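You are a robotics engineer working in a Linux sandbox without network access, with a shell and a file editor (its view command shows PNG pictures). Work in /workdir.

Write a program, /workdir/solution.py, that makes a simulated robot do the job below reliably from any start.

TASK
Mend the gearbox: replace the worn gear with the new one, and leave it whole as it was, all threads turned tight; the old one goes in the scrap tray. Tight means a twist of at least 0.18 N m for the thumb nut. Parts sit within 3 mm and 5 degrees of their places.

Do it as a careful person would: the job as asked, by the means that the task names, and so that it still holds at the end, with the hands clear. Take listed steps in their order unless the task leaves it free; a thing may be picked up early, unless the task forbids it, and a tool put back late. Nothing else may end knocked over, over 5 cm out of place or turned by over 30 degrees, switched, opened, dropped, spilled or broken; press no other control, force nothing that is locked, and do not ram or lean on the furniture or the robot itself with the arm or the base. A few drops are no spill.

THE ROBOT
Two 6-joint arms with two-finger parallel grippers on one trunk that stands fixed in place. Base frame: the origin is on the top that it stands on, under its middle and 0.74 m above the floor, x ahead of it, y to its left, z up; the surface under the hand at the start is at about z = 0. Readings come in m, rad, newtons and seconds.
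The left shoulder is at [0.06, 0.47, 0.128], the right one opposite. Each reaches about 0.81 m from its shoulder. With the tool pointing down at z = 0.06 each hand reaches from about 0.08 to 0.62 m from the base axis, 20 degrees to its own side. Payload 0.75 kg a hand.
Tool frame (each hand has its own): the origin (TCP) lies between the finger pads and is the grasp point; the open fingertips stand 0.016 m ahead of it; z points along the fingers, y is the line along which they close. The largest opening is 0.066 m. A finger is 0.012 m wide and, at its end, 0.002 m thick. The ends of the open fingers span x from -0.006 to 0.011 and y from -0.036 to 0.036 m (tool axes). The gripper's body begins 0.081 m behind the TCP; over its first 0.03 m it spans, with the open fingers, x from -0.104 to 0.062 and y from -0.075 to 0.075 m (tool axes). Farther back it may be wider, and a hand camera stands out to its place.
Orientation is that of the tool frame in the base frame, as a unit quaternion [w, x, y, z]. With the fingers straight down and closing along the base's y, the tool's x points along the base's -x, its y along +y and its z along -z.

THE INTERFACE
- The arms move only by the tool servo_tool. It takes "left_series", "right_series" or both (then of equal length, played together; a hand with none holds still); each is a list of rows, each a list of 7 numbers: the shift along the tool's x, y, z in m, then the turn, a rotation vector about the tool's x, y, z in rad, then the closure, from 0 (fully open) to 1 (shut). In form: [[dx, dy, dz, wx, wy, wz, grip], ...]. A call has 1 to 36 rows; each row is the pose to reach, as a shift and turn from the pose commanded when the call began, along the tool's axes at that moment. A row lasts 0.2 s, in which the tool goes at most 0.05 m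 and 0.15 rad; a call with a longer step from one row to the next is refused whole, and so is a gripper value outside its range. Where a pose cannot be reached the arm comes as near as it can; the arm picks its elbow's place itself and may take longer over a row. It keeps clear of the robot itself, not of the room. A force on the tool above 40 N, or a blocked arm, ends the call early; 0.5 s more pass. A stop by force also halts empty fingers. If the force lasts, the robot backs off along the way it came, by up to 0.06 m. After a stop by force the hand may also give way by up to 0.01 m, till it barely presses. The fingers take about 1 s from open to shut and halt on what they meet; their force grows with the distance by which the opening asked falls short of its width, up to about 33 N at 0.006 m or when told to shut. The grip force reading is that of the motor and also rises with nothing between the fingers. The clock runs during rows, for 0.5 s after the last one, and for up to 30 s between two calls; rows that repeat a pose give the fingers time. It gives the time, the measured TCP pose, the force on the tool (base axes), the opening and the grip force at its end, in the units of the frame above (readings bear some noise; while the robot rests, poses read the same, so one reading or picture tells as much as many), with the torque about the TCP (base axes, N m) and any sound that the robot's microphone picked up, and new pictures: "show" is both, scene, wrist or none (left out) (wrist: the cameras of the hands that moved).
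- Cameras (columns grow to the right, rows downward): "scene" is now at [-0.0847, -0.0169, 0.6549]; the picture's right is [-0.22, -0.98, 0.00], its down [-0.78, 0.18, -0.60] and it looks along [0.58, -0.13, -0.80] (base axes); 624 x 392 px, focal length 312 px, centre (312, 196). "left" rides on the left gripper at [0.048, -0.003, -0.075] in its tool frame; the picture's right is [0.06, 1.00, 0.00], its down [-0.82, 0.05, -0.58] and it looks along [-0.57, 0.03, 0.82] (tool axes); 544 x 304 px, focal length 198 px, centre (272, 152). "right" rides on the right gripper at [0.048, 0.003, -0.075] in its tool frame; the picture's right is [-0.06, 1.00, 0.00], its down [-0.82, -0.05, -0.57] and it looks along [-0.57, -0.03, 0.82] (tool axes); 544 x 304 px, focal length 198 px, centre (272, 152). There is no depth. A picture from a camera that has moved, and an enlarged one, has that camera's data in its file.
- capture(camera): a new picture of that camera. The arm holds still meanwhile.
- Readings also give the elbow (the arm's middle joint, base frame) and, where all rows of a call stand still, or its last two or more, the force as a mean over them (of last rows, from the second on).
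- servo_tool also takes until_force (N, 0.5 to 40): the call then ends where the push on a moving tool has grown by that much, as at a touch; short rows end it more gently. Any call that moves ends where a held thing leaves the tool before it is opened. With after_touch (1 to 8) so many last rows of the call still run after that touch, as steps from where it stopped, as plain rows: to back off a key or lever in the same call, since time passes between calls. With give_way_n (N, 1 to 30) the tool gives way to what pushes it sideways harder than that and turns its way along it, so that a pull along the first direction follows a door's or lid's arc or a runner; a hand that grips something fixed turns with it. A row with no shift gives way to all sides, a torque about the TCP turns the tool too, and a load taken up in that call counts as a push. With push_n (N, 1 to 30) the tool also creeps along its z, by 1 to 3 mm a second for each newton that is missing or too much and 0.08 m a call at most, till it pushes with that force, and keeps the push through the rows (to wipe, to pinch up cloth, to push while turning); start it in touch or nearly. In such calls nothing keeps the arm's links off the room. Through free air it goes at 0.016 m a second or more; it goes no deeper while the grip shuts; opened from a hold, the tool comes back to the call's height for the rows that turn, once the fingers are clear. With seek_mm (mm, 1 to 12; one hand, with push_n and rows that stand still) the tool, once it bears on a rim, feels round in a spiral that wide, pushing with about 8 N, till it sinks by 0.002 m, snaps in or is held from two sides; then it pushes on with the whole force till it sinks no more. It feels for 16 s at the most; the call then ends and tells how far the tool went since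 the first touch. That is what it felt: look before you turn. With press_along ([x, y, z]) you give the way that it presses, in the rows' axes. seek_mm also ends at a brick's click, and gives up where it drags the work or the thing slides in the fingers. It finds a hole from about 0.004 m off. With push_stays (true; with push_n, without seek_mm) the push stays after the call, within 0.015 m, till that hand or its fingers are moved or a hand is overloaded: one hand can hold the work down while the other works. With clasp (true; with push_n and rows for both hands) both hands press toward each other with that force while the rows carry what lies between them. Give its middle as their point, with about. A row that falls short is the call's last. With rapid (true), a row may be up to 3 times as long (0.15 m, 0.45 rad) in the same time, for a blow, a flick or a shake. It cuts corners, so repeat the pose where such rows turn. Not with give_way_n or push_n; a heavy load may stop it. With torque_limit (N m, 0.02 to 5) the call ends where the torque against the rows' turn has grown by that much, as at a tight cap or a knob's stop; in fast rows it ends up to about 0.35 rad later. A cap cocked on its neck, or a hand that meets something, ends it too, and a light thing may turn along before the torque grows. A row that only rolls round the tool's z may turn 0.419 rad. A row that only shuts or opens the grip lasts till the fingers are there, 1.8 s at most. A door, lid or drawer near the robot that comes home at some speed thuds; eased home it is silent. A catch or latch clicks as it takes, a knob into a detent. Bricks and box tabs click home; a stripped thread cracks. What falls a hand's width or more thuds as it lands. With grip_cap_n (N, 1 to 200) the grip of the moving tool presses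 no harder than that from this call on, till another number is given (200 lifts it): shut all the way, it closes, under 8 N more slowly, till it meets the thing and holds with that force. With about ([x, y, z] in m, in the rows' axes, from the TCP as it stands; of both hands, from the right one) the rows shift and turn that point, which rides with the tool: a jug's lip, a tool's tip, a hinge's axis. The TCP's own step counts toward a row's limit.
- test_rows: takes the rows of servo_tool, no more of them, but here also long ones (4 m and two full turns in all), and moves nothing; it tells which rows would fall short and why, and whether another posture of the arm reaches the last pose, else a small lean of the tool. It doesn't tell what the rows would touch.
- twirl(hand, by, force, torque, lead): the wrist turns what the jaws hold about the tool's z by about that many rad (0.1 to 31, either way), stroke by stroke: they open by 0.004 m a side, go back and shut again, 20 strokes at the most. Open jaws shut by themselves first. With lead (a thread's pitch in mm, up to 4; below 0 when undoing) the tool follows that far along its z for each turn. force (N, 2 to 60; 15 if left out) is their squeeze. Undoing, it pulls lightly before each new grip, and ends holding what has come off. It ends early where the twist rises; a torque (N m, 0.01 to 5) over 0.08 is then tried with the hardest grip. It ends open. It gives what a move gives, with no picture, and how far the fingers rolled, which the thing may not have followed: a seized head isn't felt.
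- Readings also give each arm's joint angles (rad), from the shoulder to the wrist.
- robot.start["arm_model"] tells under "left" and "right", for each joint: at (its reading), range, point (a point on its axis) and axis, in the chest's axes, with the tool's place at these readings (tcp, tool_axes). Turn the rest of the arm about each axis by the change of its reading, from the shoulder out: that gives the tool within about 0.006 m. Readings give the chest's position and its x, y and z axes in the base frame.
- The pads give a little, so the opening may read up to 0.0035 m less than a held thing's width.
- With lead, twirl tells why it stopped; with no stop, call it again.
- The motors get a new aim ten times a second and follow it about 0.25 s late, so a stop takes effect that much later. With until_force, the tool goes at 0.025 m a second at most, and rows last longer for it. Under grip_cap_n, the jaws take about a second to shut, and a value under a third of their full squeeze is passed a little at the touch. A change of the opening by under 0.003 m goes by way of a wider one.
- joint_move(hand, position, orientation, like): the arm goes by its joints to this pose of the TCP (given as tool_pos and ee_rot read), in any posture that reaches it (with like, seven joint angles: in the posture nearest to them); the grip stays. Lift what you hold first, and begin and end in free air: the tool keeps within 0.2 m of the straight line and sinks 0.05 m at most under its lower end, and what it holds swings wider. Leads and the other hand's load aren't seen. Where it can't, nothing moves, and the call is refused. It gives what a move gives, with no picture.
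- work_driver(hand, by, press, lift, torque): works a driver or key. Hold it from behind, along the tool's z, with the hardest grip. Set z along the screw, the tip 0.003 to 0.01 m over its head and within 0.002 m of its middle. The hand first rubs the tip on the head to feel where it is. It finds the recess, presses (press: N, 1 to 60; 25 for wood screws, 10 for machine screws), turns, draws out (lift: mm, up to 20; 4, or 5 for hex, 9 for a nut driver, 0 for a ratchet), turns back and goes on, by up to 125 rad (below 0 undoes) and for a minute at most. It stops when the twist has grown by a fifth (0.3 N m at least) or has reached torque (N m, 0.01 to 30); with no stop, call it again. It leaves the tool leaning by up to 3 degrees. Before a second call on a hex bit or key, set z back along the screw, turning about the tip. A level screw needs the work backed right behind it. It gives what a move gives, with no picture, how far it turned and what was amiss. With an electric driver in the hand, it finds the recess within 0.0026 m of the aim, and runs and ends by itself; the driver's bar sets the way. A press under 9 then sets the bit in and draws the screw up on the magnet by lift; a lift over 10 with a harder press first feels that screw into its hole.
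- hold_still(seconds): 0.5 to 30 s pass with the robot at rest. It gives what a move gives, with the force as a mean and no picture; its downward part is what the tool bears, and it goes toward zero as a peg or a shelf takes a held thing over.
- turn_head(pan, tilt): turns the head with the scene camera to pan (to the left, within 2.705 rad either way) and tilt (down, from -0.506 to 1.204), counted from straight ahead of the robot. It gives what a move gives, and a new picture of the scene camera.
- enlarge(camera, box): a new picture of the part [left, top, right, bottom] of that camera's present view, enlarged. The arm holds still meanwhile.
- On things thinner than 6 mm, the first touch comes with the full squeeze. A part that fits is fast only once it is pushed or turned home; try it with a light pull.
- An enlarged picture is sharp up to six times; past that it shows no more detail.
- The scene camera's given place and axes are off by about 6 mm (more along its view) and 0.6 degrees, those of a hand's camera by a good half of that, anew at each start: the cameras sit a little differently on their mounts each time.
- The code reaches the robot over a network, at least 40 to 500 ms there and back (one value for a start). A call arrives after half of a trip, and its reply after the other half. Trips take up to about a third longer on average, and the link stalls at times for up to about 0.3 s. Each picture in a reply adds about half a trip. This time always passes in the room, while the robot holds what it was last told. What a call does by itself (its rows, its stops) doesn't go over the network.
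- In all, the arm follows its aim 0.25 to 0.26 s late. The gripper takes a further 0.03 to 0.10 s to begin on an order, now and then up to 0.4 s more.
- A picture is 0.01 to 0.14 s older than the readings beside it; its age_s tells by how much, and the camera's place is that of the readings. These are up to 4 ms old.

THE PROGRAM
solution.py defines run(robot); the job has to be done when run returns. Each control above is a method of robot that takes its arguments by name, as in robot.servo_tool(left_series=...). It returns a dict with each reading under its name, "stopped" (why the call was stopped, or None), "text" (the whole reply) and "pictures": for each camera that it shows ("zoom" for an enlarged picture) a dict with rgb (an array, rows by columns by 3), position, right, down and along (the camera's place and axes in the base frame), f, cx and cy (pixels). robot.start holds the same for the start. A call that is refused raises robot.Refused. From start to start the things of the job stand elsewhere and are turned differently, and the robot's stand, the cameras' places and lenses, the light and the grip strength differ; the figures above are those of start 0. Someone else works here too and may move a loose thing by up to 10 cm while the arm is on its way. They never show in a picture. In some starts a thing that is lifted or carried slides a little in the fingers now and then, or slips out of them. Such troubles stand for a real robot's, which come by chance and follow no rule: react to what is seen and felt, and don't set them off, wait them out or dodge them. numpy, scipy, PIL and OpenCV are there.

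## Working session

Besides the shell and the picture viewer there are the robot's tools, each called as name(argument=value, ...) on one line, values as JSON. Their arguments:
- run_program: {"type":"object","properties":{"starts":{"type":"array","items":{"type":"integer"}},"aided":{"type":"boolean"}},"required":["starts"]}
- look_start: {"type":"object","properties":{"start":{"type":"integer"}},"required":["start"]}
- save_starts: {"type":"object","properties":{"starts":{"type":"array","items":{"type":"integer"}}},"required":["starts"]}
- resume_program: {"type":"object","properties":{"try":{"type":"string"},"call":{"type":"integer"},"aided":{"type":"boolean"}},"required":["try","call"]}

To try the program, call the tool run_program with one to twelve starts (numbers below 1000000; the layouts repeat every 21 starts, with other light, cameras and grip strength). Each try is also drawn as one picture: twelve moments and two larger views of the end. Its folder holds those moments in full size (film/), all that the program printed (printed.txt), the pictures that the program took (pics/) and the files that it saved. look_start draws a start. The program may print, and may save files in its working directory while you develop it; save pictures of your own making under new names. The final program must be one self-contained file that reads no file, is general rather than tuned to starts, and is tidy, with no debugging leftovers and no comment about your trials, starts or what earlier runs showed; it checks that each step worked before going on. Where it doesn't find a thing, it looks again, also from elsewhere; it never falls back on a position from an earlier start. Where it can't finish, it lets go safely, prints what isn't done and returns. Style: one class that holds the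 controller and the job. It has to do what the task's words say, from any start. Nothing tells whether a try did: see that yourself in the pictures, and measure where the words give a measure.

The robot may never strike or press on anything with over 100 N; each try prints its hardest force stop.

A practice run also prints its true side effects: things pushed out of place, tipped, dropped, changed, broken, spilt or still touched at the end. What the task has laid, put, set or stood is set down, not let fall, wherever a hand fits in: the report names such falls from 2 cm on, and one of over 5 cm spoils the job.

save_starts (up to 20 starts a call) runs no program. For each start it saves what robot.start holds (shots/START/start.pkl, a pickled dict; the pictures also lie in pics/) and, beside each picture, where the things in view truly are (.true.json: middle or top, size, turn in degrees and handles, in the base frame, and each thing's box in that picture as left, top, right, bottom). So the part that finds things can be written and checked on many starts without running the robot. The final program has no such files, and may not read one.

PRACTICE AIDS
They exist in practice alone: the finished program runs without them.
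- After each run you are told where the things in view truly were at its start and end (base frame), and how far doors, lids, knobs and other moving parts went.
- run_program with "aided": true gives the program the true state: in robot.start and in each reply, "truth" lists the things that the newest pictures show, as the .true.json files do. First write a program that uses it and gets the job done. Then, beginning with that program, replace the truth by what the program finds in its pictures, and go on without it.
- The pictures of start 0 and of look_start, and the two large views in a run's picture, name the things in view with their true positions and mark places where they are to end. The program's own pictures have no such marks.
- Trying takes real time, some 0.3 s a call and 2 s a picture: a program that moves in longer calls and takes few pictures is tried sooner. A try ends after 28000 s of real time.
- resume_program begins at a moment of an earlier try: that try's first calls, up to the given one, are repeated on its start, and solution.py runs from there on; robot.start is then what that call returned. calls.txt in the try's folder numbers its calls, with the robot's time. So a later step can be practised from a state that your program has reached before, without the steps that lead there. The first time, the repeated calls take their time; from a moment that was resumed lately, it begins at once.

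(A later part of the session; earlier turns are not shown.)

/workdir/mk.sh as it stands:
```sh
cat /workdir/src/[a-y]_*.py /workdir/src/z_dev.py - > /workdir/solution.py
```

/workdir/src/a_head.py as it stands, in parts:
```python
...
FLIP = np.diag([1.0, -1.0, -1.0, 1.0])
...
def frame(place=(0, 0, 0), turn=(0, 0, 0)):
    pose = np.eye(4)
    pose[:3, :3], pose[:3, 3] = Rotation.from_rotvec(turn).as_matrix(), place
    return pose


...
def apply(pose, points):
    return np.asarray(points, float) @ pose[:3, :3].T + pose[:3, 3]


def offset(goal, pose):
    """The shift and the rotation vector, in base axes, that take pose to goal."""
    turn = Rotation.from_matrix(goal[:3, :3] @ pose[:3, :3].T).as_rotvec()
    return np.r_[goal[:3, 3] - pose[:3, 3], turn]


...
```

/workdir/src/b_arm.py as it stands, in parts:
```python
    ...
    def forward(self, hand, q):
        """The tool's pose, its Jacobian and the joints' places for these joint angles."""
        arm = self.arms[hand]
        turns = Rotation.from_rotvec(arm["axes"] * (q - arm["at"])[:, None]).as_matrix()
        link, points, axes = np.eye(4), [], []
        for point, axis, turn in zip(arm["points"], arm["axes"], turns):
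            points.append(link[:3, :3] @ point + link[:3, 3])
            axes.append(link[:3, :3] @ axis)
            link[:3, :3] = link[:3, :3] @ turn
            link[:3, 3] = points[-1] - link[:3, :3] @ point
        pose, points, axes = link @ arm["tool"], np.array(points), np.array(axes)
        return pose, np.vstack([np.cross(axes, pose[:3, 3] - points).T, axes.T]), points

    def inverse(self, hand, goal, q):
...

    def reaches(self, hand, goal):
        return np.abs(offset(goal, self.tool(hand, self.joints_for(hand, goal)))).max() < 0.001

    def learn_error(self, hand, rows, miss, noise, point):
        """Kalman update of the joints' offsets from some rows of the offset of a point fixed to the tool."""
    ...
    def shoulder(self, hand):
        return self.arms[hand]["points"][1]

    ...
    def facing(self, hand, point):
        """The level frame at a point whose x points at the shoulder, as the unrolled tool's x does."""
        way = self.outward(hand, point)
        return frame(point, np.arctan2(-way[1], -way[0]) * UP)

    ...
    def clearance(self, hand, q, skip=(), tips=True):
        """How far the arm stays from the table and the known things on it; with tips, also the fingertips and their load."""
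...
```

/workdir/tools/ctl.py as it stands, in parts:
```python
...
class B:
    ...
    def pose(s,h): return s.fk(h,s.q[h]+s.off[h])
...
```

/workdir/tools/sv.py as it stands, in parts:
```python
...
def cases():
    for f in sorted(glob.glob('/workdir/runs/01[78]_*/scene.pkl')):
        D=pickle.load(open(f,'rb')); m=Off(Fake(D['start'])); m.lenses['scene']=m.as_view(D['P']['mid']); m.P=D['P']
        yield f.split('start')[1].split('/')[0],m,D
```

```bash
cd /workdir; cat src/e_job.py
```

```text
    # ---------------------------------------------------------------- looking with a hand

    def seat(self, name, height=0.0):
        return self.place["housing"] @ frame(PARTS[name]["seat"] + height * UP, self.turned[name] * UP)

    def set_housing(self, pose):
        self.place["housing"] = pose
        for name, height in self.fitted.items():
            self.place[name] = self.seat(name, height)

    def carried(self, hand):
        return self.tool(hand) @ self.held[hand][1]

    def load(self, hand):
        """The solids of what the hand holds, in the base frame."""
        if hand not in self.held:
            return []
        return [apply(self.carried(hand), points) for points in PARTS[self.held[hand][0]]["solids"]]

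    def level(self, hand, pose, noise=0.012):
        """Learns the arm's error from a thing seen at pose that stands level on the table. Gives its new pose."""
        before, turn = self.tool(hand), np.cross(pose[:3, 2], UP)
        self.learn_error(hand, [2, 3, 4], np.r_[-pose[2, 3], turn[:2]], (0.002, noise, noise), pose[:3, 3])
        self.trust_reading(hand)
        return self.tool(hand) @ inv(before) @ pose

    def match_housing(self, view, spread, hidden=()):
        edges, solids = list(HOUSING["edges"]), []
        for name, height in self.fitted.items():
            seat = PARTS[name]["seat"] + height * UP
            edges += [rows + np.r_[seat, 0, 0, 0, 0] for rows in PARTS[name]["edges"]]
            solids += [points + seat for points in PARTS[name]["solids"]]
        hulls = self.hulls["housing"] + [faces(points) for points in solids]
        return self.match(view, np.vstack(edges), hulls, self.place["housing"], spread, hidden)

    def see_housing(self, spread=(0.004, 0.003, 0.03, 0.04)):
        view = self.look("left", apply(self.place["housing"], prism(oblong(-0.075, 0.08, 0.042), 0.012, 0.06)))
        pose, share = self.best(lambda spread: self.match_housing(view, spread, self.load("left")),
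                                [np.multiply(spread, (wide, 1 + wide / 4, 1, 1)) for wide in (1, 1.1, 2.5)], 0.62)
        if share < 0.42:
            raise RuntimeError("the housing is not where it was seen")
        self.set_housing(pose)
        return view

    def survey_housing(self, spread=(0.012, 0.008, 0.07, 0.08)):
        """Looks at the whole housing from above and learns the arm's error there."""
        self.travel("left", self.place["housing"] @ frame((0.04, 0, 0.105)) @ FLIP)
        view = self.see_housing(spread)
        pose = self.place["housing"]
        self.set_housing(self.level("left", pose))
        view["pose"] = self.place["housing"] @ inv(pose) @ view["pose"]
        return view

    def see_fitted(self, name, view):
        """Measures a part in the housing. Gives its pose relative to its seat."""
        spread = (0.002, 0.012, 0.02, 0.08 if name == "cover" else PARTS[name]["pitch"] / 2)
        pose, share = self.match_shape(view, name, self.seat(name, self.fitted[name] + 0.002), spread)
        if share < 0.3:
            raise RuntimeError(f"the {name} is not in the housing")
        return inv(self.seat(name)) @ pose

    def see_part(self, hand, name, spread):
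        view = self.look(hand, self.surround(name, self.place[name], 0.006 + spread[0]))
        pose, share = self.best(lambda spread: self.match_shape(view, name, self.place[name], spread),
                                [np.multiply(spread, wide) for wide in (1, 1.1, 1.6)], 0.65)
        if share < 0.42:
            del self.place[name]
            raise RuntimeError(f"the {name} is not where it was seen")
        self.place[name] = pose

    def holds(self, hand, name):
        return abs(self.gap(hand) + 0.001 - PARTS[name]["width"]) < 0.004

    def see_grasp(self, hand):
        """Measures how the held part sits in the fingers."""
        name, guess = self.held[hand][0], self.carried(hand)
        if not self.holds(hand, name):
            raise RuntimeError(f"the {name} has left the fingers")
        view = self.look(hand, self.surround(name, guess, 0.005))
        pose, share = self.best(lambda spread: self.match_shape(view, name, guess, spread),
                                [(0.003, 0.005, 0.04, 0.14), (0.005, 0.007, 0.12, 0.14), (0.01, 0.01, 0.35, 0.14)], 0.74)
        if share < 0.4:
            raise RuntimeError(f"the {name} does not sit well in the fingers")
        self.held[hand] = name, inv(self.tool(hand)) @ pose

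    # ---------------------------------------------------------------- picking and placing

    def grasp_pose(self, hand, name, pose, roll=0.0):
        """The tool's pose for gripping a part: along its axis if that is in reach, else leaned."""
        part = PARTS[name]
        toward = self.place["housing"] if name in self.fitted else self.facing(hand, pose[:3, 3])
        turn = yaw(inv(pose) @ toward) + roll
        if name in ("cover", "thumb nut"):
            turn -= wrap(turn, part["pitch"])
        tool = pose @ spin(turn) @ frame(np.multiply(part["hold"], (-1, 0, 1))) @ FLIP
        for angle in np.arange(0, 0.8, 0.05):
            leaned = self.leaned(hand, tool, angle)
            if self.reaches(hand, shifted(leaned, 0.03 * UP + 0.003 * self.outward(hand, tool[:3, 3]))):
                return leaned
        raise RuntimeError(f"the {name} is out of reach")

    def roomiest_roll(self, hand, name):
        def room(roll):
            goal = self.grasp_pose(hand, name, self.place[name], roll)
            return min(0.015, self.clearance(hand, self.joints_for(hand, goal), [name])) - 0.002 * abs(roll)

        return 0.0 if name in self.fitted or name == "cover" else max(np.arange(-1.5, 1.6, 0.5), key=room)

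    def pick(self, hand, name):
        """Grips a part that lies on the table or sits in the housing, and lifts it free."""
        part, fitted = PARTS[name], name in self.fitted
        self.jaws(hand, part["width"] + 0.024)
        if fitted:
            pose = self.see_fitted(name, self.survey_housing())
            self.turned[name] += 0 if name == "cover" else yaw(pose)
            self.set_housing(self.place["housing"])
        else:
            above = self.grasp_pose(hand, name, self.place[name], self.roomiest_roll(hand, name))
            self.travel(hand, above @ frame((0.035 if name == "cover" else 0.01, 0, -0.05)))
            self.see_part(hand, name, (0.018, 0.01, 0.1, 0.14))
        roll = self.roomiest_roll(hand, name)
        self.travel(hand, self.grasp_pose(hand, name, self.place[name], roll) @ frame((0, 0, -0.02)))
        for spread in ((0.004, 0.003, 0.03, 0.06), (0.002, 0.002, 0.02, 0.04)):
            if fitted:
                self.see_housing(spread)
            else:
                self.see_part(hand, name, spread)
            self.settle(hand, self.grasp_pose(hand, name, self.place[name], roll))
        self.jaws(hand, 0, force=20)
        if not self.holds(hand, name):
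            raise RuntimeError(f"the fingers missed the {name}")
        grasp = inv(self.tool(hand)) @ self.place.pop(name)
        self.held[hand] = name, shifted(grasp, (0, -apply(grasp, part["hold"][2] * UP)[1], 0))
        clear = 0.072 - part["seat"][2] if name == "cover" else part["entry"]
        self.rise(hand, clear + 0.012 - self.fitted.pop(name) if fitted else 0.03, 0.008)
        self.see_grasp(hand)

    def touch_down(self, hand, goal):
        """Lowers what the hand holds to goal and on until it rests on something."""
        for depth in np.arange(0.006, 0.035, 0.005):
            self.slide(hand, shifted(goal, -depth * UP), 0.006, touch=True)
            if self.tool(hand)[2, 3] - (goal[2, 3] - depth) > 0.005:
                return
        raise RuntimeError("no support was felt")

    def release(self, hand, lift=0.03):
        name = self.held[hand][0]
        self.place[name] = self.carried(hand)
        del self.held[hand]
        self.jaws(hand, PARTS[name]["width"] + 0.016)
        self.rise(hand, lift, 0.012)

    def standing(self, hand, spot):
        """The tool's pose that stands the held part upright on the table."""
        grasp = self.held[hand][1]
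        return self.facing(hand, spot) @ spin(-yaw(inv(grasp))) @ inv(grasp)

    def free_spots(self, name):
        """The spots in the left hand's reach at which the table is bare for a part, nearest to the housing first."""
        room = cv2.distanceTransform(self.see_table()["bare"].astype(np.uint8), cv2.DIST_L2, 5) * 0.002
        spots = GRID[::7, ::7][room[::7, ::7] > 0.036]
        reach = norm((spots - self.shoulder("left"))[:, :2], axis=1)
        spots = spots[(reach > 0.24) & (reach < 0.56)]
        for spot in sorted(spots, key=lambda spot: norm(spot - self.place["housing"][:3, 3])):
            corners = apply(self.facing("left", spot), np.vstack(PARTS[name]["solids"]))
            cells = np.clip((GRID[0, 0] - corners)[:, :2] / 0.002, 0, np.array(room.shape) - 1).astype(int)
            if room[cells[:, 0], cells[:, 1]].min() > 0.012:
                yield spot

    def right_hand_room(self, spot):
        """How well the right hand gets at a gear that stands at a spot."""
        try:
            goal = self.grasp_pose("right", "worn gear", frame(spot))
        except RuntimeError:
            return -1.0
        room = min(self.clearance("right", self.joints_for("right", goal @ frame(back)), ["worn gear"], False)
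                   for back in ((0, 0, 0), (0.01, 0, -0.05)))
        return min(room, 0.035) - 0.02 * tilt(goal @ FLIP)

    def park(self, relay=False):
        """Stands the part in the left hand on the table; for a relay, where the right hand can take it."""
        name, options = self.held["left"][0], []
        for spot in self.free_spots(name):
            goal = self.standing("left", spot)
            if self.reaches("left", shifted(goal, 0.05 * UP)):
                room = min(self.clearance("left", self.joints_for("left", goal)), 0.019)
                if relay:
                    room = min(room + 0.015, self.right_hand_room(spot))
                elif self.relay is not None:
                    room = min(room, norm(spot - self.relay) - PARTS[name]["radius"] - 0.045)
                options.append((room, spot))
                if not relay and room > 0.018:
                    break
        room, spot = max(options, key=lambda option: option[0], default=(-1.0, None))
        if room < -0.003:
            raise RuntimeError(f"there is no room on the table for the {name}")
        self.travel("left", shifted(self.standing("left", spot), 0.015 * UP))
        self.see_grasp("left")
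        self.touch_down("left", self.standing("left", spot))
        self.release("left")
        self.place[name] = frame((*self.place[name][:2, 3], 0), yaw(self.place[name]) * UP)

    def tray_pose(self, hand):
        """The tool's pose that lays the held gear into the tray with most room round the arm, and that room."""
        tray, grasp, options = self.place["tray"][:3, 3], self.held[hand][1], [(-1.0, None)]
        corners = apply(grasp, np.vstack(GEAR["solids"]))
        for lean in np.arange(0, 1.0, 0.08):
            for back in (0, 0.012):
                pose = self.leaned(hand, self.facing(hand, tray) @ FLIP, lean)
                middle = tray - back * self.outward(hand, tray) - apply(pose @ grasp, 0.005 * UP)
                pose = shifted(pose, (*middle[:2], 0.004 - apply(pose, corners)[:, 2].min()))
                if self.reaches(hand, shifted(pose, 0.04 * UP)) and tilt(pose @ grasp) < 0.75:
                    room = min(self.clearance(hand, self.joints_for(hand, shifted(pose, height * UP)), ["tray"], False)
                               for height in (0, 0.04))
                    options.append((min(room, 0.03) - 0.01 * tilt(pose @ grasp) - 0.2 * back, pose))
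        return max(options, key=lambda option: option[0])

    def lay_in_tray(self, hand):
        for spread in ((0.025, 0.012, 0.1, 0.1), None):
            room, goal = self.tray_pose(hand)
            if room < -0.012:
                raise RuntimeError("the tray is out of reach")
            self.travel(hand, shifted(goal, 0.04 * UP))
            self.see_grasp(hand)
            if spread:
                self.see_tray(hand, spread)
        self.touch_down(hand, goal)
        self.release(hand, 0.04)

    def see_tray(self, hand, spread):
        view = self.look(hand)
        pose, share = self.best(lambda spread: self.match_shape(view, "tray", self.place["tray"], spread, self.load(hand)),
                                [np.multiply(spread, wide) for wide in (0.6, 1, 1.4)], 0.6)
        if share > 0.45:
            self.place["tray"] = frame((*pose[:2, 3], 0), yaw(pose) * UP)

    # ---------------------------------------------------------------- moving the housing

    def in_reach(self, housing):
        return self.reaches("left", shifted(housing @ frame(0.132 * UP) @ FLIP, 0.003 * self.outward("left", housing[:3, 3])))

    def working_place(self):
        """The nearest free place of the housing at which the left hand can work on it from straight above."""
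        housing, options = self.place["housing"], []
        outline = loop(oblong(-0.155, 0.072, 0.036), 0.01, 0.008)[:, :3]
        others = [name for name in self.place if name not in ("housing", *self.fitted)]
        for way in np.arange(0, 2 * np.pi, 0.15):
            for length in np.arange(0.012, 0.08, 0.004):
                pose = shifted(housing, length * np.array([np.cos(way), np.sin(way), 0]))
                if (pose - housing)[:3, 3] @ self.outward("left", pose[:3, 3]) < 0 and self.in_reach(
                        shifted(pose, 0.006 * self.outward("left", pose[:3, 3]))):
                    options.append((min(self.distances(apply(pose, outline), others).min(), 0.018) - 0.2 * length, pose))
                    break
        if not options:
            raise RuntimeError("the gearbox is out of reach")
        return max(options, key=lambda option: option[0])[1]

    def move_housing(self, goal):
        """Grips the closed gearbox by the near end of its cover and slides it over the table."""
        grip = frame((0.045, 0, 0.056)) @ FLIP
        self.jaws("left", self.OPENING)
        self.survey_housing()
        self.travel("left", shifted(self.place["housing"] @ grip, 0.03 * UP))
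        for _ in range(2):
            self.see_housing()
            self.settle("left", self.place["housing"] @ grip)
        self.jaws("left", 0, force=20)
        if not self.holds("left", "cover"):
            raise RuntimeError("the fingers missed the gearbox")
        grip = inv(self.place["housing"]) @ self.tool("left")
        for _ in range(2):
            miss = offset(goal @ grip, self.tool("left")) * (1, 1, 0, 0, 0, 1)
            self.slide("left", moved(self.tool("left"), miss), 0.006, touch=True)
        self.set_housing(self.tool("left") @ inv(grip))
        self.jaws("left", self.OPENING)
        self.rise("left", 0.035, 0.012)
        self.survey_housing()

    # ---------------------------------------------------------------- the thread

    def roll(self, to, step=0.41, sink=0.0, **options):
        """Rolls the left wrist to a joint reading; a higher one undoes the thread."""
        arm = self.arms["left"]
        turn = (to - self.q["left"][5]) * np.sign(arm["axes"][5] @ arm["tool"][:3, 2])
        shares = np.linspace(0, 1, int(abs(turn) / step) + 2)[1:]
        rows = [[0, 0, sink * share, 0, 0, turn * share, arm["closure"]] for share in shares.tolist()]
        self.note(self.robot.servo_tool(left_series=rows, **options))

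    def grip_nut(self, roll, force):
        """Rolls the open hand back, centres it on the stud and grips the nut."""
        self.jaws("left", 0.042)
        self.roll(roll)
        self.set_housing(self.place["housing"])
        turn = yaw(inv(self.place["thumb nut"]) @ self.tool("left"))
        self.settle("left", self.place["thumb nut"] @ frame(PARTS["thumb nut"]["hold"], turn * UP) @ FLIP)
        self.jaws("left", 0, force=force)
        if not self.holds("left", "thumb nut"):
            raise RuntimeError("the fingers missed the thumb nut")

    def recentre(self):
        self.jaws("left", 0.048)
        self.roll(0)
        self.see_housing((0.005, 0.003, 0.02, 0.15))

    def unscrew(self):
        self.jaws("left", 0.048)
        self.survey_housing()
        self.travel("left", self.place["housing"] @ frame((0, 0, 0.095)) @ FLIP)
        self.see_housing()
        self.settle("left", self.place["housing"] @ frame((0, 0, 0.077)) @ FLIP)
        self.see_housing()
        for stroke in range(8):
            self.grip_nut(-2.9 if stroke else 0, 15)
            self.roll(2.9, 0.41 if stroke else 0.2)
            self.fitted["thumb nut"] = min(0.006, 0.0005 + 0.0009 * stroke)
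            if stroke in (0, 3, 7):
                self.recentre()
        self.rise("left", 0.02)

    # ---------------------------------------------------------------- putting parts in

    def height(self):
        """How far the held part is above its seat."""
        return apply(inv(self.seat(self.held["left"][0])), self.carried("left")[:3, 3])[2]

    def over_seat(self, height):
        """The tool's pose that has the held part at this height above its seat."""
        name, grasp = self.held["left"]
        pose = self.seat(name, height)
        turn = yaw(inv(self.place["housing"]) @ pose @ inv(grasp))
        if name != "double gear" or abs(turn) > 0.6:
            pose = pose @ spin(wrap(turn, PARTS[name]["pitch"]) - turn)
        return pose @ inv(grasp)

    def bore(self):
        """The mouth of the held part's bore, in the tool frame."""
        name, grasp = self.held["left"]
        return apply(grasp, (0, 0, 0.043 if name == "cover" else 0))

    def align(self, height):
        """Centres the held part over its shaft."""
        for _ in range(3):
            self.settle("left", self.over_seat(height), self.bore(), 0.0005)
            self.see_grasp("left")
            if self.held["left"][0] != "cover":
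                self.see_housing()
            if norm(apply(inv(self.over_seat(self.height())) @ self.tool("left"), self.bore()) - self.bore()) < 0.0009:
                return

    def lower(self, height):
        """Lowers the held part along its shaft, and tells how far it stays above this height."""
        way = (height - self.height()) * self.place["housing"][:3, 2]
        if norm(way) < 0.02:
            self.trim("left", apply(self.tool("left"), self.bore()), way, rows=5, touch=True)
        else:
            self.slide("left", shifted(self.tool("left"), way), 0.006, touch=True)
        self.report(self.held["left"][0])
        return self.height() - height

    def fit(self, name):
        """Slides the held part onto its shaft, down to its seat."""
        entry = PARTS[name]["entry"]
        self.travel("left", self.over_seat(0.085 - PARTS[name]["seat"][2]))
        self.see_grasp("left")
        if name == "cover":
            self.align(0.04)
        else:
            self.see_housing((0.008, 0.005, 0.04, 0.06))
        for _ in range(4):
            self.align(entry + 0.006)
            if self.lower(entry - 0.011) < 0.007:
                break
        else:
            raise RuntimeError(f"the {name} does not go onto its shaft")
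        self.lower(-0.006 if name != "thumb nut" else 0.001)

    def report(self, name):
        pass
```

```bash
cd /workdir; cat src/z_dev.py; sed -n '/^def run/,$p' solution.py; cat tools/off.py tools/sf.py tools/sv.py; ls runs; cat /tmp/bash_jobs.1000/ee0904207cc4/cmd* 2>/dev/null | tail -60
```

```text
# ======================================================================== development only
import pickle, time, os
np.set_printoptions(precision=2, suppress=True, linewidth=200)


LOG = open('log.txt', 'w', buffering=1)
def log(*a): print(*a, file=LOG)


class Spy:
    def __init__(s, robot):
        s.r, s.start, s.n, s.truth, s.Refused = robot, robot.start, 0, {}, robot.Refused
        s.see(robot.start)

    def see(s, r):
        for t in r.get('truth') or []:
            if 'centre' in t: s.truth[t['name']] = t

    def __getattr__(s, k):
        def f(**a):
            r = getattr(s.r, k)(**a); s.n += 1; s.see(r)
            if r.get('stopped'): log(f'   #{s.n} STOP', r['stopped'][:150])
            snd = [l for l in r.get('text', '').split('\n') if 'sound' in l or 'heard' in l]
            if snd: log(f'   #{s.n}', snd)
            return r
        return f


class Dev(GearboxMender):
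    def __init__(s, robot):
        super().__init__(Spy(robot)); s.fits = []; s.tag = ''

    def say(s, *a): log(f'#{s.robot.n} t{s.reading["time_s"]:.0f}', *a)

    def match(s, view, edges, hulls, guess, spread, hidden=()):
        pose, share = super().match(view, edges, hulls, guess, spread, hidden)
        if s.__dict__.get('quiet'): return pose, share
        c = edges[:, :3].mean(0); d = inv(guess) @ pose
        s.say('   fit', s.tag, (apply(d, c) - c) * 1e3, np.degrees(offset(d, np.eye(4))[3:]), round(float(share), 2))
        s.fits.append(dict(n=s.robot.n, tag=s.tag, view={k: (v.astype(np.uint8) if k == 'rgb' else v) for k, v in view.items() if k != 'tone'}, edges=edges, hulls=hulls, guess=guess, spread=spread, hidden=hidden, pose=pose, share=share, fitted=dict(s.fitted)))
        s.tag = ''
        return pose, share

    def match_shape(s, view, name, *a, **k):
        s.tag = name + (' held' if any(h[0] == name for h in s.held.values()) else ''); return super().match_shape(view, name, *a, **k)

    def match_housing(s, *a, **k):
        s.tag = 'housing'; return super().match_housing(*a, **k)

    def settle(s, hand, goal, point=(0, 0, 0), *a, **k):
        n = s.robot.n; super().settle(hand, goal, point, *a, **k); p = s.tool(hand)
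        s.say('   settle', s.robot.n - n, (apply(p, point) - apply(goal, point)) * 1e3, np.degrees(offset(p, goal)[3:]))

    def roll(s, to, *a, **k):
        super().roll(to, *a, **k); r = s.reading
        if s.arms['left']['closure'] > .9: s.say('   roll', round(to, 2), round(s.q['left'][5], 3), 'gap', s.gap('left'), 'F', r['left_ft_force'], 'T', r['left_torque'], 'at', apply(inv(s.place['housing']), s.tool('left')[:3, 3]) * 1e3)

    def see_grasp(s, hand):
        super().see_grasp(hand); g = s.held[hand][1]
        s.say('   grasp', s.held[hand][0], g[:3, 3] * 1e3, 'axis', np.degrees(g[:2, 2]), 'gap', s.gap(hand))

    def report(s, name):
        d = inv(s.seat(name)) @ s.tool('left') @ s.held['left'][1]; r = s.reading
        s.say('   at', name, d[:3, 3] * 1e3, np.degrees(offset(d, np.eye(4))[3:]), 'F', r['left_ft_force'], 'T', r['left_torque'])

    def tell(s, *names):
        for n in names:
            t = s.robot.truth.get(n)
            if t: log('      truth', n, t['centre'], t['yaw'], t['tilt'])

    def dump(s, name='fits'):
        pickle.dump(s.fits, open('fits.pkl', 'wb'))

    def keep(s, name):
        s.say('KEEP', name)
        pickle.dump({k: v for k, v in s.__dict__.items() if k not in ('robot', 'fits')}, open(f'state_{name}.pkl', 'wb'))

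    def restore(s, f):
        s.__dict__.update(pickle.load(open(f, 'rb'))); s.note(s.robot.start)

    def route(s, hand, a, b):
        r = super().route(hand, a, b); s.say('   route', hand, round(r[0] * 1e3), 'top', round(max(s.tool(hand, q)[2, 3] for q in r[1]) * 1e3), 'to', s.tool(hand, b)[:3, 3] * 1e3); return r

    def identify(s, camera, name, spot, table=None):
        s.quiet = True; r = super().identify(camera, name, spot, table); s.quiet = False
        s.say('   identify', camera, name, spot[:2] * 1e3, r[0][:3, 3] * 1e3, round(np.degrees(yaw(r[0]))), 'tilt', round(np.degrees(tilt(r[0]))), round(float(r[1]), 2)); return r

    def tray_pose(s, hand):
        r = super().tray_pose(hand); s.say('   tray_pose', hand, round(r[0] * 1e3), r[1] is not None and round(np.degrees(tilt(r[1] @ FLIP)))); return r
def run(robot):
    s = Dev(robot)
    try:
        s.survey(); first = s.place['housing']; s.say('shift', s.scene_shift * 1e3)
        if not s.in_reach(first):
            g = s.working_place(); s.say('PULL', (g - first)[:3, 3] * 1e3); s.move_housing(g); s.say('pulled', (s.place['housing'] - first)[:3, 3] * 1e3, s.in_reach(s.place['housing']))
        s.unscrew(); s.tell('thumb nut', 'gear cover'); s.keep('unscrewed')
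        s.relay = max(s.free_spots('worn gear'), key=s.right_hand_room); s.say('relay', s.relay * 1e3, s.right_hand_room(s.relay))
        for name in ('thumb nut', 'cover', 'double gear', 'worn gear'):
            s.say('PICK', name); s.pick('left', name); s.tell('drive housing')
            s.park(name == 'worn gear'); s.say('parked', s.place[name][:3, 3] * 1e3); s.keep(name.split()[0])
        s.say(s.arms['left']['error'] * 1e3, s.turned)
        s.turned['new gear'] = s.turned['worn gear']
        for name in ('new gear', 'double gear', 'cover', 'thumb nut'):
            s.say('FIT', name); s.pick('left', name); s.keep('has' + name.split()[0]); s.fit(name); s.keep('low' + name.split()[0])
            if name == 'thumb nut': break
            s.release('left'); s.fitted[name] = 0
            d = s.see_fitted(name, s.see_housing()); s.say('seen', d[:3, 3] * 1e3, np.degrees(offset(d, np.eye(4))[3:])); s.tell('gear', 'blue double gear', 'gear cover', 'thumb nut'); s.keep('in' + name.split()[0])
        s.roll(-2.9, .3, .002); s.release('left', 0); s.fitted['thumb nut'] = .005; s.tell('thumb nut'); s.keep('started')
        s.rise('left', .03); s.retire('left'); s.pick('right', 'worn gear'); s.lay_in_tray('right'); s.retire('right')
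    except RuntimeError as e:
        s.say('FAIL', e); print('FAIL', e)
    finally:
        s.dump()
"""offline helpers: loads the sources, fake robot"""
import sys,pickle,json,glob,time
from PIL import Image
exec(''.join(open(f).read() for f in sorted(glob.glob('/workdir/src/[a-y]_*.py'))))
np.set_printoptions(precision=4,suppress=True,linewidth=200)
class Fake:
    def __init__(s,start): s.start=start
def loadpic(f):
    p=json.load(open(f.replace('.png','.json'))); p['rgb']=np.array(Image.open(f).convert('RGB')); return p
def overlay(view,edges,pose,hulls=None,sc=1.5,gain=1.3,hidden=()):
    im=np.clip(255*(np.asarray(view['rgb'],float)/255.*gain)**0.7,0,255).astype(np.uint8)
    m=GearboxMender.unhidden(view,[*view['fingers'],*hidden]); im[...,2]=np.where(m>0,im[...,2],np.minimum(im[...,2].astype(int)+40,255))
    im=cv2.resize(im,None,fx=sc,fy=sc,interpolation=cv2.INTER_CUBIC)
    if hulls: edges=GearboxMender.visible(edges,hulls,apply(inv(pose),view['pose'][:3,3]))
    for u in project(view,apply(pose,edges[:,:3])):
        if abs(u).max()<5000: cv2.circle(im,tuple(np.round((u*sc-.5)*16).astype(int)),16,(255,0,0),-1,cv2.LINE_AA,4)
    return im
def sheet(ims,cols,out='/tmp/m.png'):
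    h=max(i.shape[0] for i in ims); w=max(i.shape[1] for i in ims); rows=(len(ims)+cols-1)//cols
    M=np.zeros((rows*h,cols*w,3),np.uint8)
    for k,i in enumerate(ims): M[k//cols*h:k//cols*h+i.shape[0],k%cols*w:k%cols*w+i.shape[1]]=i
    Image.fromarray(M).save(out)
def bundle(obs,groups,names,fixed=(),rounds=3,span=.0007,verbose=True):
    """obs: list of [view, pose, hulls, hidden]; groups: list of edge arrays. Solves outward and z offsets per group."""
    K=len(groups); par=np.zeros((K,2)); M=GearboxMender
    base=np.vstack([np.c_[g,np.full(len(g),k)] for k,g in enumerate(groups)])
    for rnd in range(rounds):
        A=np.zeros((2*K,2*K)); b=np.zeros(2*K); parts=[]; cnt=np.zeros((K,2)); rs=[[] for _ in range(K)]
        e=base.copy(); out=np.cross(e[:,3:6],UP); gi=e[:,7].astype(int); e[:,:3]+=out*par[gi,:1]+UP*par[gi,1:]
        for o in obs:
            v,T,hs,hid=o; mask=M.unhidden(v,[*v['fingers'],*hid]); s=M.visible(e,hs,apply(inv(T),v['pose'][:3,3]))
            if len(o)>4: pass
            s=s[sample(mask,project(v,apply(T,s[:,:3]))[None])[0]>.99]
            sc=v['f']/norm(T[:3,3]-v['pose'][:3,3]); reach=max(3,round(span*sc)); px,n,J=M.imaged(v,s[:,:7],T)
            r=M.edge_offsets(v,s[:,:7],px,n,reach,int(np.clip(.0014*sc,2,12))); g=s[:,7].astype(int); ok=np.isfinite(r)
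            np.add.at(cnt[:,0],g,1); np.add.at(cnt[:,1],g[ok&(np.abs(np.nan_to_num(r))<max(.8,.0002*sc))],1)
            r,J,s,g=r[ok],J[ok],s[ok],g[ok]; B=np.zeros((len(r),2*K))
            for k in range(K): rs[k]+=list(r[g==k]/sc*1e3)
            B[np.arange(len(r)),2*g]=(J[:,:3]*(np.cross(s[:,3:6],UP)@T[:3,:3].T)).sum(1); B[np.arange(len(r)),2*g+1]=J[:,:3]@T[:3,2]
            soft=max(.6,.25*reach); w=.3/(soft*(1+(r/soft)**2))**2; C=inv((J.T*w)@J+np.diag([1/.01**2]*3+[1/.1**2]*3)); JB=(J.T*w)@B; Jr=(J.T*w)@r
            A+=(B.T*w)@B-JB.T@C@JB; b+=(B.T*w)@r-JB.T@C@Jr; parts.append((C,JB,Jr))
        sig=np.array([[1e-6 if n+'.'+c in fixed else 4e-4 for c in 'nz'] for n in names]).ravel()
        d=np.linalg.solve(A+np.diag(1/sig**2),b-par.ravel()/sig**2); par+=d.reshape(K,2)
        for o,(C,JB,Jr) in zip(obs,parts): o[1]=moved(o[1],C@(Jr-JB@d))
    sd=np.sqrt(np.diag(inv(A+np.diag(1/sig**2)))).reshape(K,2)
    for k,n in enumerate(names): print(f'{n:10s} out {par[k,0]*1e3:6.2f} z {par[k,1]*1e3:6.2f}  sd {sd[k,0]*1e3:.2f} {sd[k,1]*1e3:.2f} seen {int(cnt[k,0])} share {cnt[k,1]/max(cnt[k,0],1):.2f} mad {np.median(np.abs(rs[k])) if rs[k] else 0:.2f}')
    return par
def getfits(run):
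    F=pickle.load(open(f'/workdir/runs/{run}/fits.pkl','rb'))
    for f in F:
        v=f['view']; v['rgb']=v['rgb'].astype(np.float32); v['tone']=np.log(v['rgb'].mean(2)+12)
    return F
def show(f,sc=1,pose=None,gain=1.3,edges=None):
    im=overlay(f['view'],f['edges'] if edges is None else edges,f['pose'] if pose is None else pose,f['hulls'],sc,gain,f['hidden']).copy()
    cv2.putText(im,f"#{f['n']} {f['tag']} {f['share']:.2f}",(5,15),0,.5,(0,255,0),1,cv2.LINE_AA); return im
exec(open('/workdir/tools/off.py').read())
# usage: sf.py cols scale run:call[:k] ...
ims=[];C={}
for a in sys.argv[3:]:
    run,n,*k=a.split(':'); F=C.setdefault(run,None) or getfits(run); C[run]=F
    ims.append(show([f for f in F if f['n']==int(n)][int(k[0]) if k else -1],float(sys.argv[2])))
sheet(ims,int(sys.argv[1]))
exec(open('/workdir/tools/off.py').read())
TN={'gearbox':'thumb nut','tray':'scrap tray','cup':'paper cup','leaflet':'leaflet','new gear':'gear'}
def truth_of(n):
    T=json.load(open(glob.glob(f'/workdir/shots/{n}/pics/*scene.true.json')[0])) if glob.glob(f'/workdir/shots/{n}/pics/*scene.true.json') else None
    return T
class Off(GearboxMender):
    def look(s,camera,points=None):
        v=s.lenses[camera]
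        if points is None: return v
        for k in ('gear','zoom'):
            if k in s.P:
                w=s.as_view(s.P[k]); u=project(w,points)
                if k=='gear' and abs(u.mean(0)-(312,196)).max()<110 and np.ptp(u[:,0])<400: s.last=w; return w
                if k=='zoom' and u.min()>0 and (u<(624,392)).all(): v=w
        size=np.array(v['tone'].shape[::-1]); px=np.clip(project(v,points),0,size)
        k=np.clip((np.ptp(px,axis=0)/size).max(),1/3,1); half=size/2*k; mid=np.clip((px.min(0)+px.max(0))/2,half,size-half)
        o=mid-half; A=np.array([[1/k,0,(-o[0]+.5)/k-.5],[0,1/k,(-o[1]+.5)/k-.5]])
        rgb=cv2.warpAffine(v['rgb'],A,tuple(size),flags=cv2.INTER_CUBIC).clip(0,255)
        s.last=dict(v,rgb=rgb,tone=np.log(rgb.mean(2)+12),f=v['f']/k,centre=(v['centre']-o)/k); return s.last
    def identify(s,*a):
        r=super().identify(*a); s.tries.append((r[1],r[0],s.last)); return r
def cases():
    for f in sorted(glob.glob('/workdir/runs/01[78]_*/scene.pkl')):
        D=pickle.load(open(f,'rb')); m=Off(Fake(D['start'])); m.lenses['scene']=m.as_view(D['P']['mid']); m.P=D['P']
        yield f.split('start')[1].split('/')[0],m,D
002_start1
003_start0
004_start0
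005_start8
006_start0
007_start0
008_start0
008_start101
008_start202
009_start0
010_start0
011_start0
012_start0
012_start101
012_start202
013_start0
013_start202
014_start0
015_start0
015_start101
016_start0
016_start101
017_start22
017_start23
017_start26
017_start27
017_start39
018_start26
018_start30
018_start34
018_start35
018_start36
018_start38
018_start60
```

```bash
cd /workdir; cat > /tmp/t1.py <<'E'
exec(open('/workdir/tools/sv.py').read())
import cProfile
n,m,D=next(cases())
a=m.arms['left']; print(a['points'],a['limits'],a['at'])
p,J,pts=m.forward('left',m.q['left']); print(apply(inv(p),pts))
q=m.q['left'].copy()
for e in (0,0.1,0.25,0.5):
    q[2]=e; pts=m.forward('left',q)[2]; print(e,norm(pts[4]-pts[1]))
t=time.time()
for i in range(1000): m.forward('left',q)
print(time.time()-t); t=time.time()
for i in range(1000): offset(p,np.eye(4))
print(time.time()-t); t=time.time()
for i in range(1000): frame((0,0,1),(0,1,0))
print(time.time()-t); t=time.time()
for i in range(1000): cv2.Rodrigues(p[:3,:3])
print(time.time()-t); t=time.time()
for i in range(100): m.reaches('left',m.facing('left',np.array([.3,.1,.1]))@FLIP)
print((time.time()-t)*10); t=time.time()
for i in range(100): m.reaches('left',m.facing('left',np.array([.5,-.1,.1]))@FLIP)
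print((time.time()-t)*10); t=time.time()
for i in range(100): m.clearance('left',q)
print((time.time()-t)*10); t=time.time()
E
python3 /tmp/t1.py
```

```text
[[0.0599 0.4701 0.08  ]
 [0.0599 0.4701 0.128 ]
 [0.1477 0.3583 0.3989]
 [0.2709 0.2013 0.4121]
 [0.3325 0.1228 0.4188]
 [0.3309 0.1248 0.3141]] [[-3.0543 -1.8151  0.0349 -3.0543 -1.8326 -3.0543]
 [ 3.0543  1.2217  3.1067  3.0543  2.1991  3.0543]] [0.9053 0.2873 1.217  0.     1.661  0.899 ]
[[ 0.27    0.3392  0.1496]
 [ 0.2707  0.3402  0.1016]
 [ 0.1857  0.2339 -0.1724]
 [ 0.0618  0.0779 -0.1906]
 [-0.0001 -0.0001 -0.1998]
 [ 0.     -0.     -0.095 ]]
0 0.6030421357054542
0.1 0.6052492393765884
0.25 0.6057229618219724
0.5 0.598952591000777
0.3263359069824219
0.19827723503112793
0.01869821548461914
0.01750802993774414
5.115485191345215
27.254514694213867
1.7866921424865723
```

```bash
cd /workdir; python3 - <<'E'
p='src/a_head.py'; s=open(p).read()
s=s.replace('''    turn = Rotation.from_matrix(goal[:3, :3] @ pose[:3, :3].T).as_rotvec()
    return np.r_[goal[:3, 3] - pose[:3, 3], turn]
''','''    return np.concatenate([goal[:3, 3] - pose[:3, 3], cv2.Rodrigues(goal[:3, :3] @ pose[:3, :3].T)[0][:, 0]])
''')
open(p,'w').write(s)
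p='src/b_arm.py'; s=open(p).read()
s=s.replace('''    def reaches(self, hand, goal):
        return np''','''    def reaches(self, hand, goal):
        if norm(apply(goal, (0, 0, -0.2)) - self.arms[hand]["error"][6:] - self.shoulder(hand)) > 0.607:
            return False
        return np''')
s=s.replace('''        pose, points, axes = link @ arm["tool"], np.array(points), np.array(axes)
        return pose, np.vstack([np.cross(axes, pose[:3, 3] - points).T, axes.T]), points
''','''        pose, points, axes = link @ arm["tool"], np.array(points), np.array(axes).T
        levers = (pose[:3, 3] - points).T
        return pose, np.vstack([axes[[1, 2, 0]] * levers[[2, 0, 1]] - axes[[2, 0, 1]] * levers[[1, 2, 0]], axes]), points
''')
open(p,'w').write(s)
E
python3 /tmp/t1.py | tail -7; sed -n '/^def run/,$p' solution.py > /tmp/run1.py; sh mk.sh < /tmp/run1.py
```

```text
0.25655531883239746
0.042856454849243164
0.02231740951538086
0.01999640464782715
2.9216742515563965
0.07879495620727539
1.7107510566711426
```

run_program(starts=[0,22], aided=true)

```text
start 0: the program ran to its end; ended at 264 s after 154 calls; force stops 0; side effects: drive gear worn is still touched; picture: runs/019_start0/film.png
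truly, at the start (base frame, m): gear middle [0.204, 0.034, 0.013], turned -172.0 degrees; gear cover middle [0.389, 0.049, 0.035], turned 135.0 degrees; thumb nut middle [0.389, 0.049, 0.066], turned 135.0 degrees; scrap tray top [0.541, -0.136, 0.004], turned 118.0 degrees; paper cup middle [0.279, -0.039, 0.056], turned 120.0 degrees; leaflet middle [0.202, -0.226, 0.133], turned 136.0 degrees; drive housing middle [0.418, 0.02, 0.036], turned 135.0 degrees; scrap tray middle [0.541, -0.136, 0.014], turned 118.0 degrees
truly, at the end (base frame, m): brass pinion middle [0.413, 0.025, 0.039], turned 135.0 degrees; gear middle [0.204, 0.034, 0.013], turned -172.0 degrees; blue double gear middle [0.215, 0.128, 0.018], turned 114.0 degrees; gear cover middle [0.368, 0.227, 0.023], turned 141.0 degrees; thumb nut middle [0.467, 0.141, 0.008], turned 96.0 degrees; worn gear middle [0.365, 0.074, 0.076], turned 135.0 degrees; scrap tray top [0.541, -0.136, 0.004], turned 118.0 degrees; drive housing middle [0.418, 0.02, 0.036], turned 135.0 degrees; paper cup middle [0.279, -0.039, 0.056], turned 120.0 degrees; scrap tray middle [0.541, -0.136, 0.014], turned 118.0 degrees; leaflet middle [0.202, -0.226, 0.133], turned 136.0 degrees
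FAIL there is no room on the table for the worn gear

start 22: the program ran to its end; ended at 525 s after 373 calls; force stops 0; side effects: drive nut is still touched; picture: runs/019_start22/film.png
truly, at the start (base frame, m): gear middle [0.449, 0.08, 0.013], turned -31.0 degrees; gear cover middle [0.389, -0.021, 0.035], turned 135.0 degrees; thumb nut middle [0.389, -0.021, 0.066], turned 135.0 degrees; scrap tray top [0.545, -0.232, 0.004], turned 124.0 degrees; paper cup middle [0.279, -0.11, 0.056], turned 120.0 degrees; leaflet middle [0.231, -0.354, 0.133], turned 136.0 degrees; drive housing middle [0.418, -0.051, 0.036], turned 135.0 degrees; scrap tray middle [0.545, -0.232, 0.014], turned 124.0 degrees
truly, at the end (base frame, m): brass pinion middle [0.399, -0.016, 0.039], turned 131.0 degrees; gear middle [0.353, 0.034, 0.031], turned -31.0 degrees; gear cover middle [0.376, 0.009, 0.035], turned 133.0 degrees; thumb nut middle [0.377, 0.005, 0.079], turned 128.0 degrees; worn gear middle [0.109, -0.07, 0.013], turned 96.0 degrees; scrap tray top [0.545, -0.232, 0.004], turned 124.0 degrees; drive housing middle [0.404, -0.021, 0.036], turned 133.0 degrees; paper cup middle [0.279, -0.11, 0.056], turned 120.0 degrees; scrap tray middle [0.545, -0.232, 0.014], turned 124.0 degrees; leaflet middle [0.231, -0.354, 0.133], turned 136.0 degrees
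FAIL the thumb nut does not go onto its shaft
```

```bash
cd /workdir; cat runs/019_start22/log.txt | cut -c1-170 | awk 'NR<=40 || /PULL|pulled|relay|PICK|FIT|parked|FAIL|STOP|seen|truth|sound|heard/' | head -120
```

```text
#1 t1    route left 126 top 240 to [389.9  408.99 240.  ]
#4 t6    fit  [-0.06 -5.33  3.14] [-0.06  0.12  0.14] 0.76
#4 t6    fit  [-0.06 -5.33  3.14] [-0.06  0.12  0.14] 0.76
#4 t6    fit  [-0.06 -5.33  3.14] [-0.06  0.12  0.14] 0.76
#5 t8    route right 126 top 340 to [ 389.9  -408.81  340.  ]
#8 t13    fit  [ 1.04  0.99 -0.31] [-0.01  0.11 -0.  ] 0.59
#8 t13    fit  [ 1.04  0.99 -0.31] [-0.01  0.11 -0.  ] 0.59
#8 t13    fit  [ 1.04  0.99 -0.31] [-0.01  0.1  -0.  ] 0.59
#10 t13    identify scene leaflet [ 268.64 -463.43] [ 236.74 -354.11   -3.84] 136 tilt 2 0.66
#11 t13    identify scene gearbox [391.03 -33.56] [383.02 -17.39  -1.71] 137 tilt 2 0.6
#12 t13    identify scene tray [ 536.42 -224.99] [ 543.29 -229.2    -6.47] 125 tilt 2 0.77
#13 t13    identify scene block [280.34 102.47] [285.81 103.15  -3.64] 46 tilt 1 0.97
#14 t13    identify scene cup [ 253.08 -102.16] [ 274.67 -108.22   -3.01] 0 tilt 1 0.65
#15 t13    identify scene new gear [428.04  76.87] [441.84  79.51  -3.92] -6 tilt 0 0.78
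#15 t13    route left 30 top 243 to [353.99  10.13 105.  ]
#17 t57    fit housing [-6.66 -8.12 -3.5 ] [-3.58 -1.29 -5.03] 0.88
#17 t57 shift [11.52 -2.29  0.  ]
#17 t57 PULL [-9.09 38.95  0.  ]
#18 t59    route left 1000 top 105 to [367.23   8.99 105.4 ]
#20 t60    fit housing [ 0.49 -0.62  0.01] [-0.15 -0.21  0.01] 0.89
#20 t60    route left 1000 top 105 to [363.78  13.5   86.32]
#22 t62    fit housing [ 0.12  0.22 -0.32] [-0.01 -0.05 -0.04] 0.88
#26 t67    settle 4 [-0.75  0.24 -1.56] [ 0.17  0.16 -0.19]
#27 t67    fit housing [0.15 0.37 0.28] [0.15 0.29 0.09] 0.8
#27 t67    settle 0 [-0.29  0.33 -1.59] [ 0.48  0.24 -0.27]
#33 t76    route left 1000 top 105 to [353.61  42.85 105.04]
#35 t77    fit housing [-0.45  0.55 -1.19] [-0.44 -1.22 -0.97] 0.88
#35 t77 pulled [-14.1   31.15  -0.56] True
#36 t79    route left 1000 top 107 to [354.53  41.47 104.82]
#38 t80    fit housing [-0.16 -0.23  0.02] [-0.13 -0.02  0.18] 0.87
#38 t80    route left 22 top 110 to [380.57  11.17  94.73]
#40 t82    fit housing [-0.02 -1.52  0.78] [ 0.19 -0.07 -0.11] 0.94
#44 t87    settle 4 [-0.02  0.55  0.27] [0.62 0.42 0.15]
#45 t87    fit housing [-0.47  0.06  0.34] [-0.06  0.01  0.02] 0.99
#47 t90    settle 0 [ 0.57 -0.12 -1.42] [0.23 0.17 0.  ]
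#49 t95    roll 2.9 2.887 gap 0.0252 F [-3.6, 4.5, 1.2] T [-0.03, 0.08, -0.03] at [ 1.63 -0.15 74.45]
#52 t98    fit housing [ 0.36  0.27 -0.18] [ 0.12 -0.07 -0.  ] 0.95
#57 t106    settle 3 [-0.28  0.44 -1.02] [0.41 0.64 0.22]
#59 t111    roll 2.9 2.887 gap 0.0248 F [-1.8, 2.2, 0.1] T [-0.1, -0.03, -0.05] at [ 0.87 -0.25 77.1 ]
#63 t117    settle 2 [ 0.65 -0.06 -1.96] [0.16 0.62 0.06]
      truth thumb nut [0.376, 0.009, 0.072] 99.0 0
      truth gear cover [0.375, 0.009, 0.035] 133.0 0
#103 t190 relay [130. -78.   0.] 0.015146606976939203
#103 t190 PICK thumb nut
      truth drive housing [0.404, -0.021, 0.036] 133.0 0
#128 t230 parked [396.92 130.34   0.  ]
#128 t230 PICK cover
      truth drive housing [0.404, -0.021, 0.036] 133.0 0
#153 t262 parked [228.21  33.     0.  ]
#153 t262 PICK double gear
      truth drive housing [0.404, -0.021, 0.036] 133.0 0
#177 t294 parked [355.43 172.21   0.  ]
#177 t294 PICK worn gear
      truth drive housing [0.404, -0.021, 0.036] 133.0 0
#198 t331 parked [116.47 -65.95   0.  ]
#198 t331 FIT new gear
#228 t367 seen [0.22 0.06 0.92] [ 0.09 -0.11  0.43]
      truth gear [0.352, 0.035, 0.031] -31.0 0
      truth blue double gear [0.352, 0.168, 0.018] 139.0 0
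      truth gear cover [0.222, 0.029, 0.023] 113.0 0
      truth thumb nut [0.393, 0.125, 0.008] 92.0 0
#228 t367 FIT double gear
#257 t402 seen [ 0.31 -0.13 -0.76] [-0.09 -0.1   0.31]
      truth gear [0.352, 0.035, 0.031] -31.0 0
      truth blue double gear [0.375, 0.01, 0.036] 133.0 0
      truth gear cover [0.222, 0.029, 0.023] 113.0 0
      truth thumb nut [0.393, 0.125, 0.008] 92.0 0
#257 t402 FIT cover
#303 t454 seen [-0.18  0.02 -0.05] [ 0.02 -0.15 -0.02]
      truth gear [0.353, 0.034, 0.031] -31.0 0
      truth blue double gear [0.375, 0.01, 0.036] 133.0 0
      truth gear cover [0.376, 0.009, 0.035] 133.0 0
      truth thumb nut [0.393, 0.125, 0.008] 92.0 0
#303 t454 FIT thumb nut
#373 t526 FAIL the thumb nut does not go onto its shaft
```

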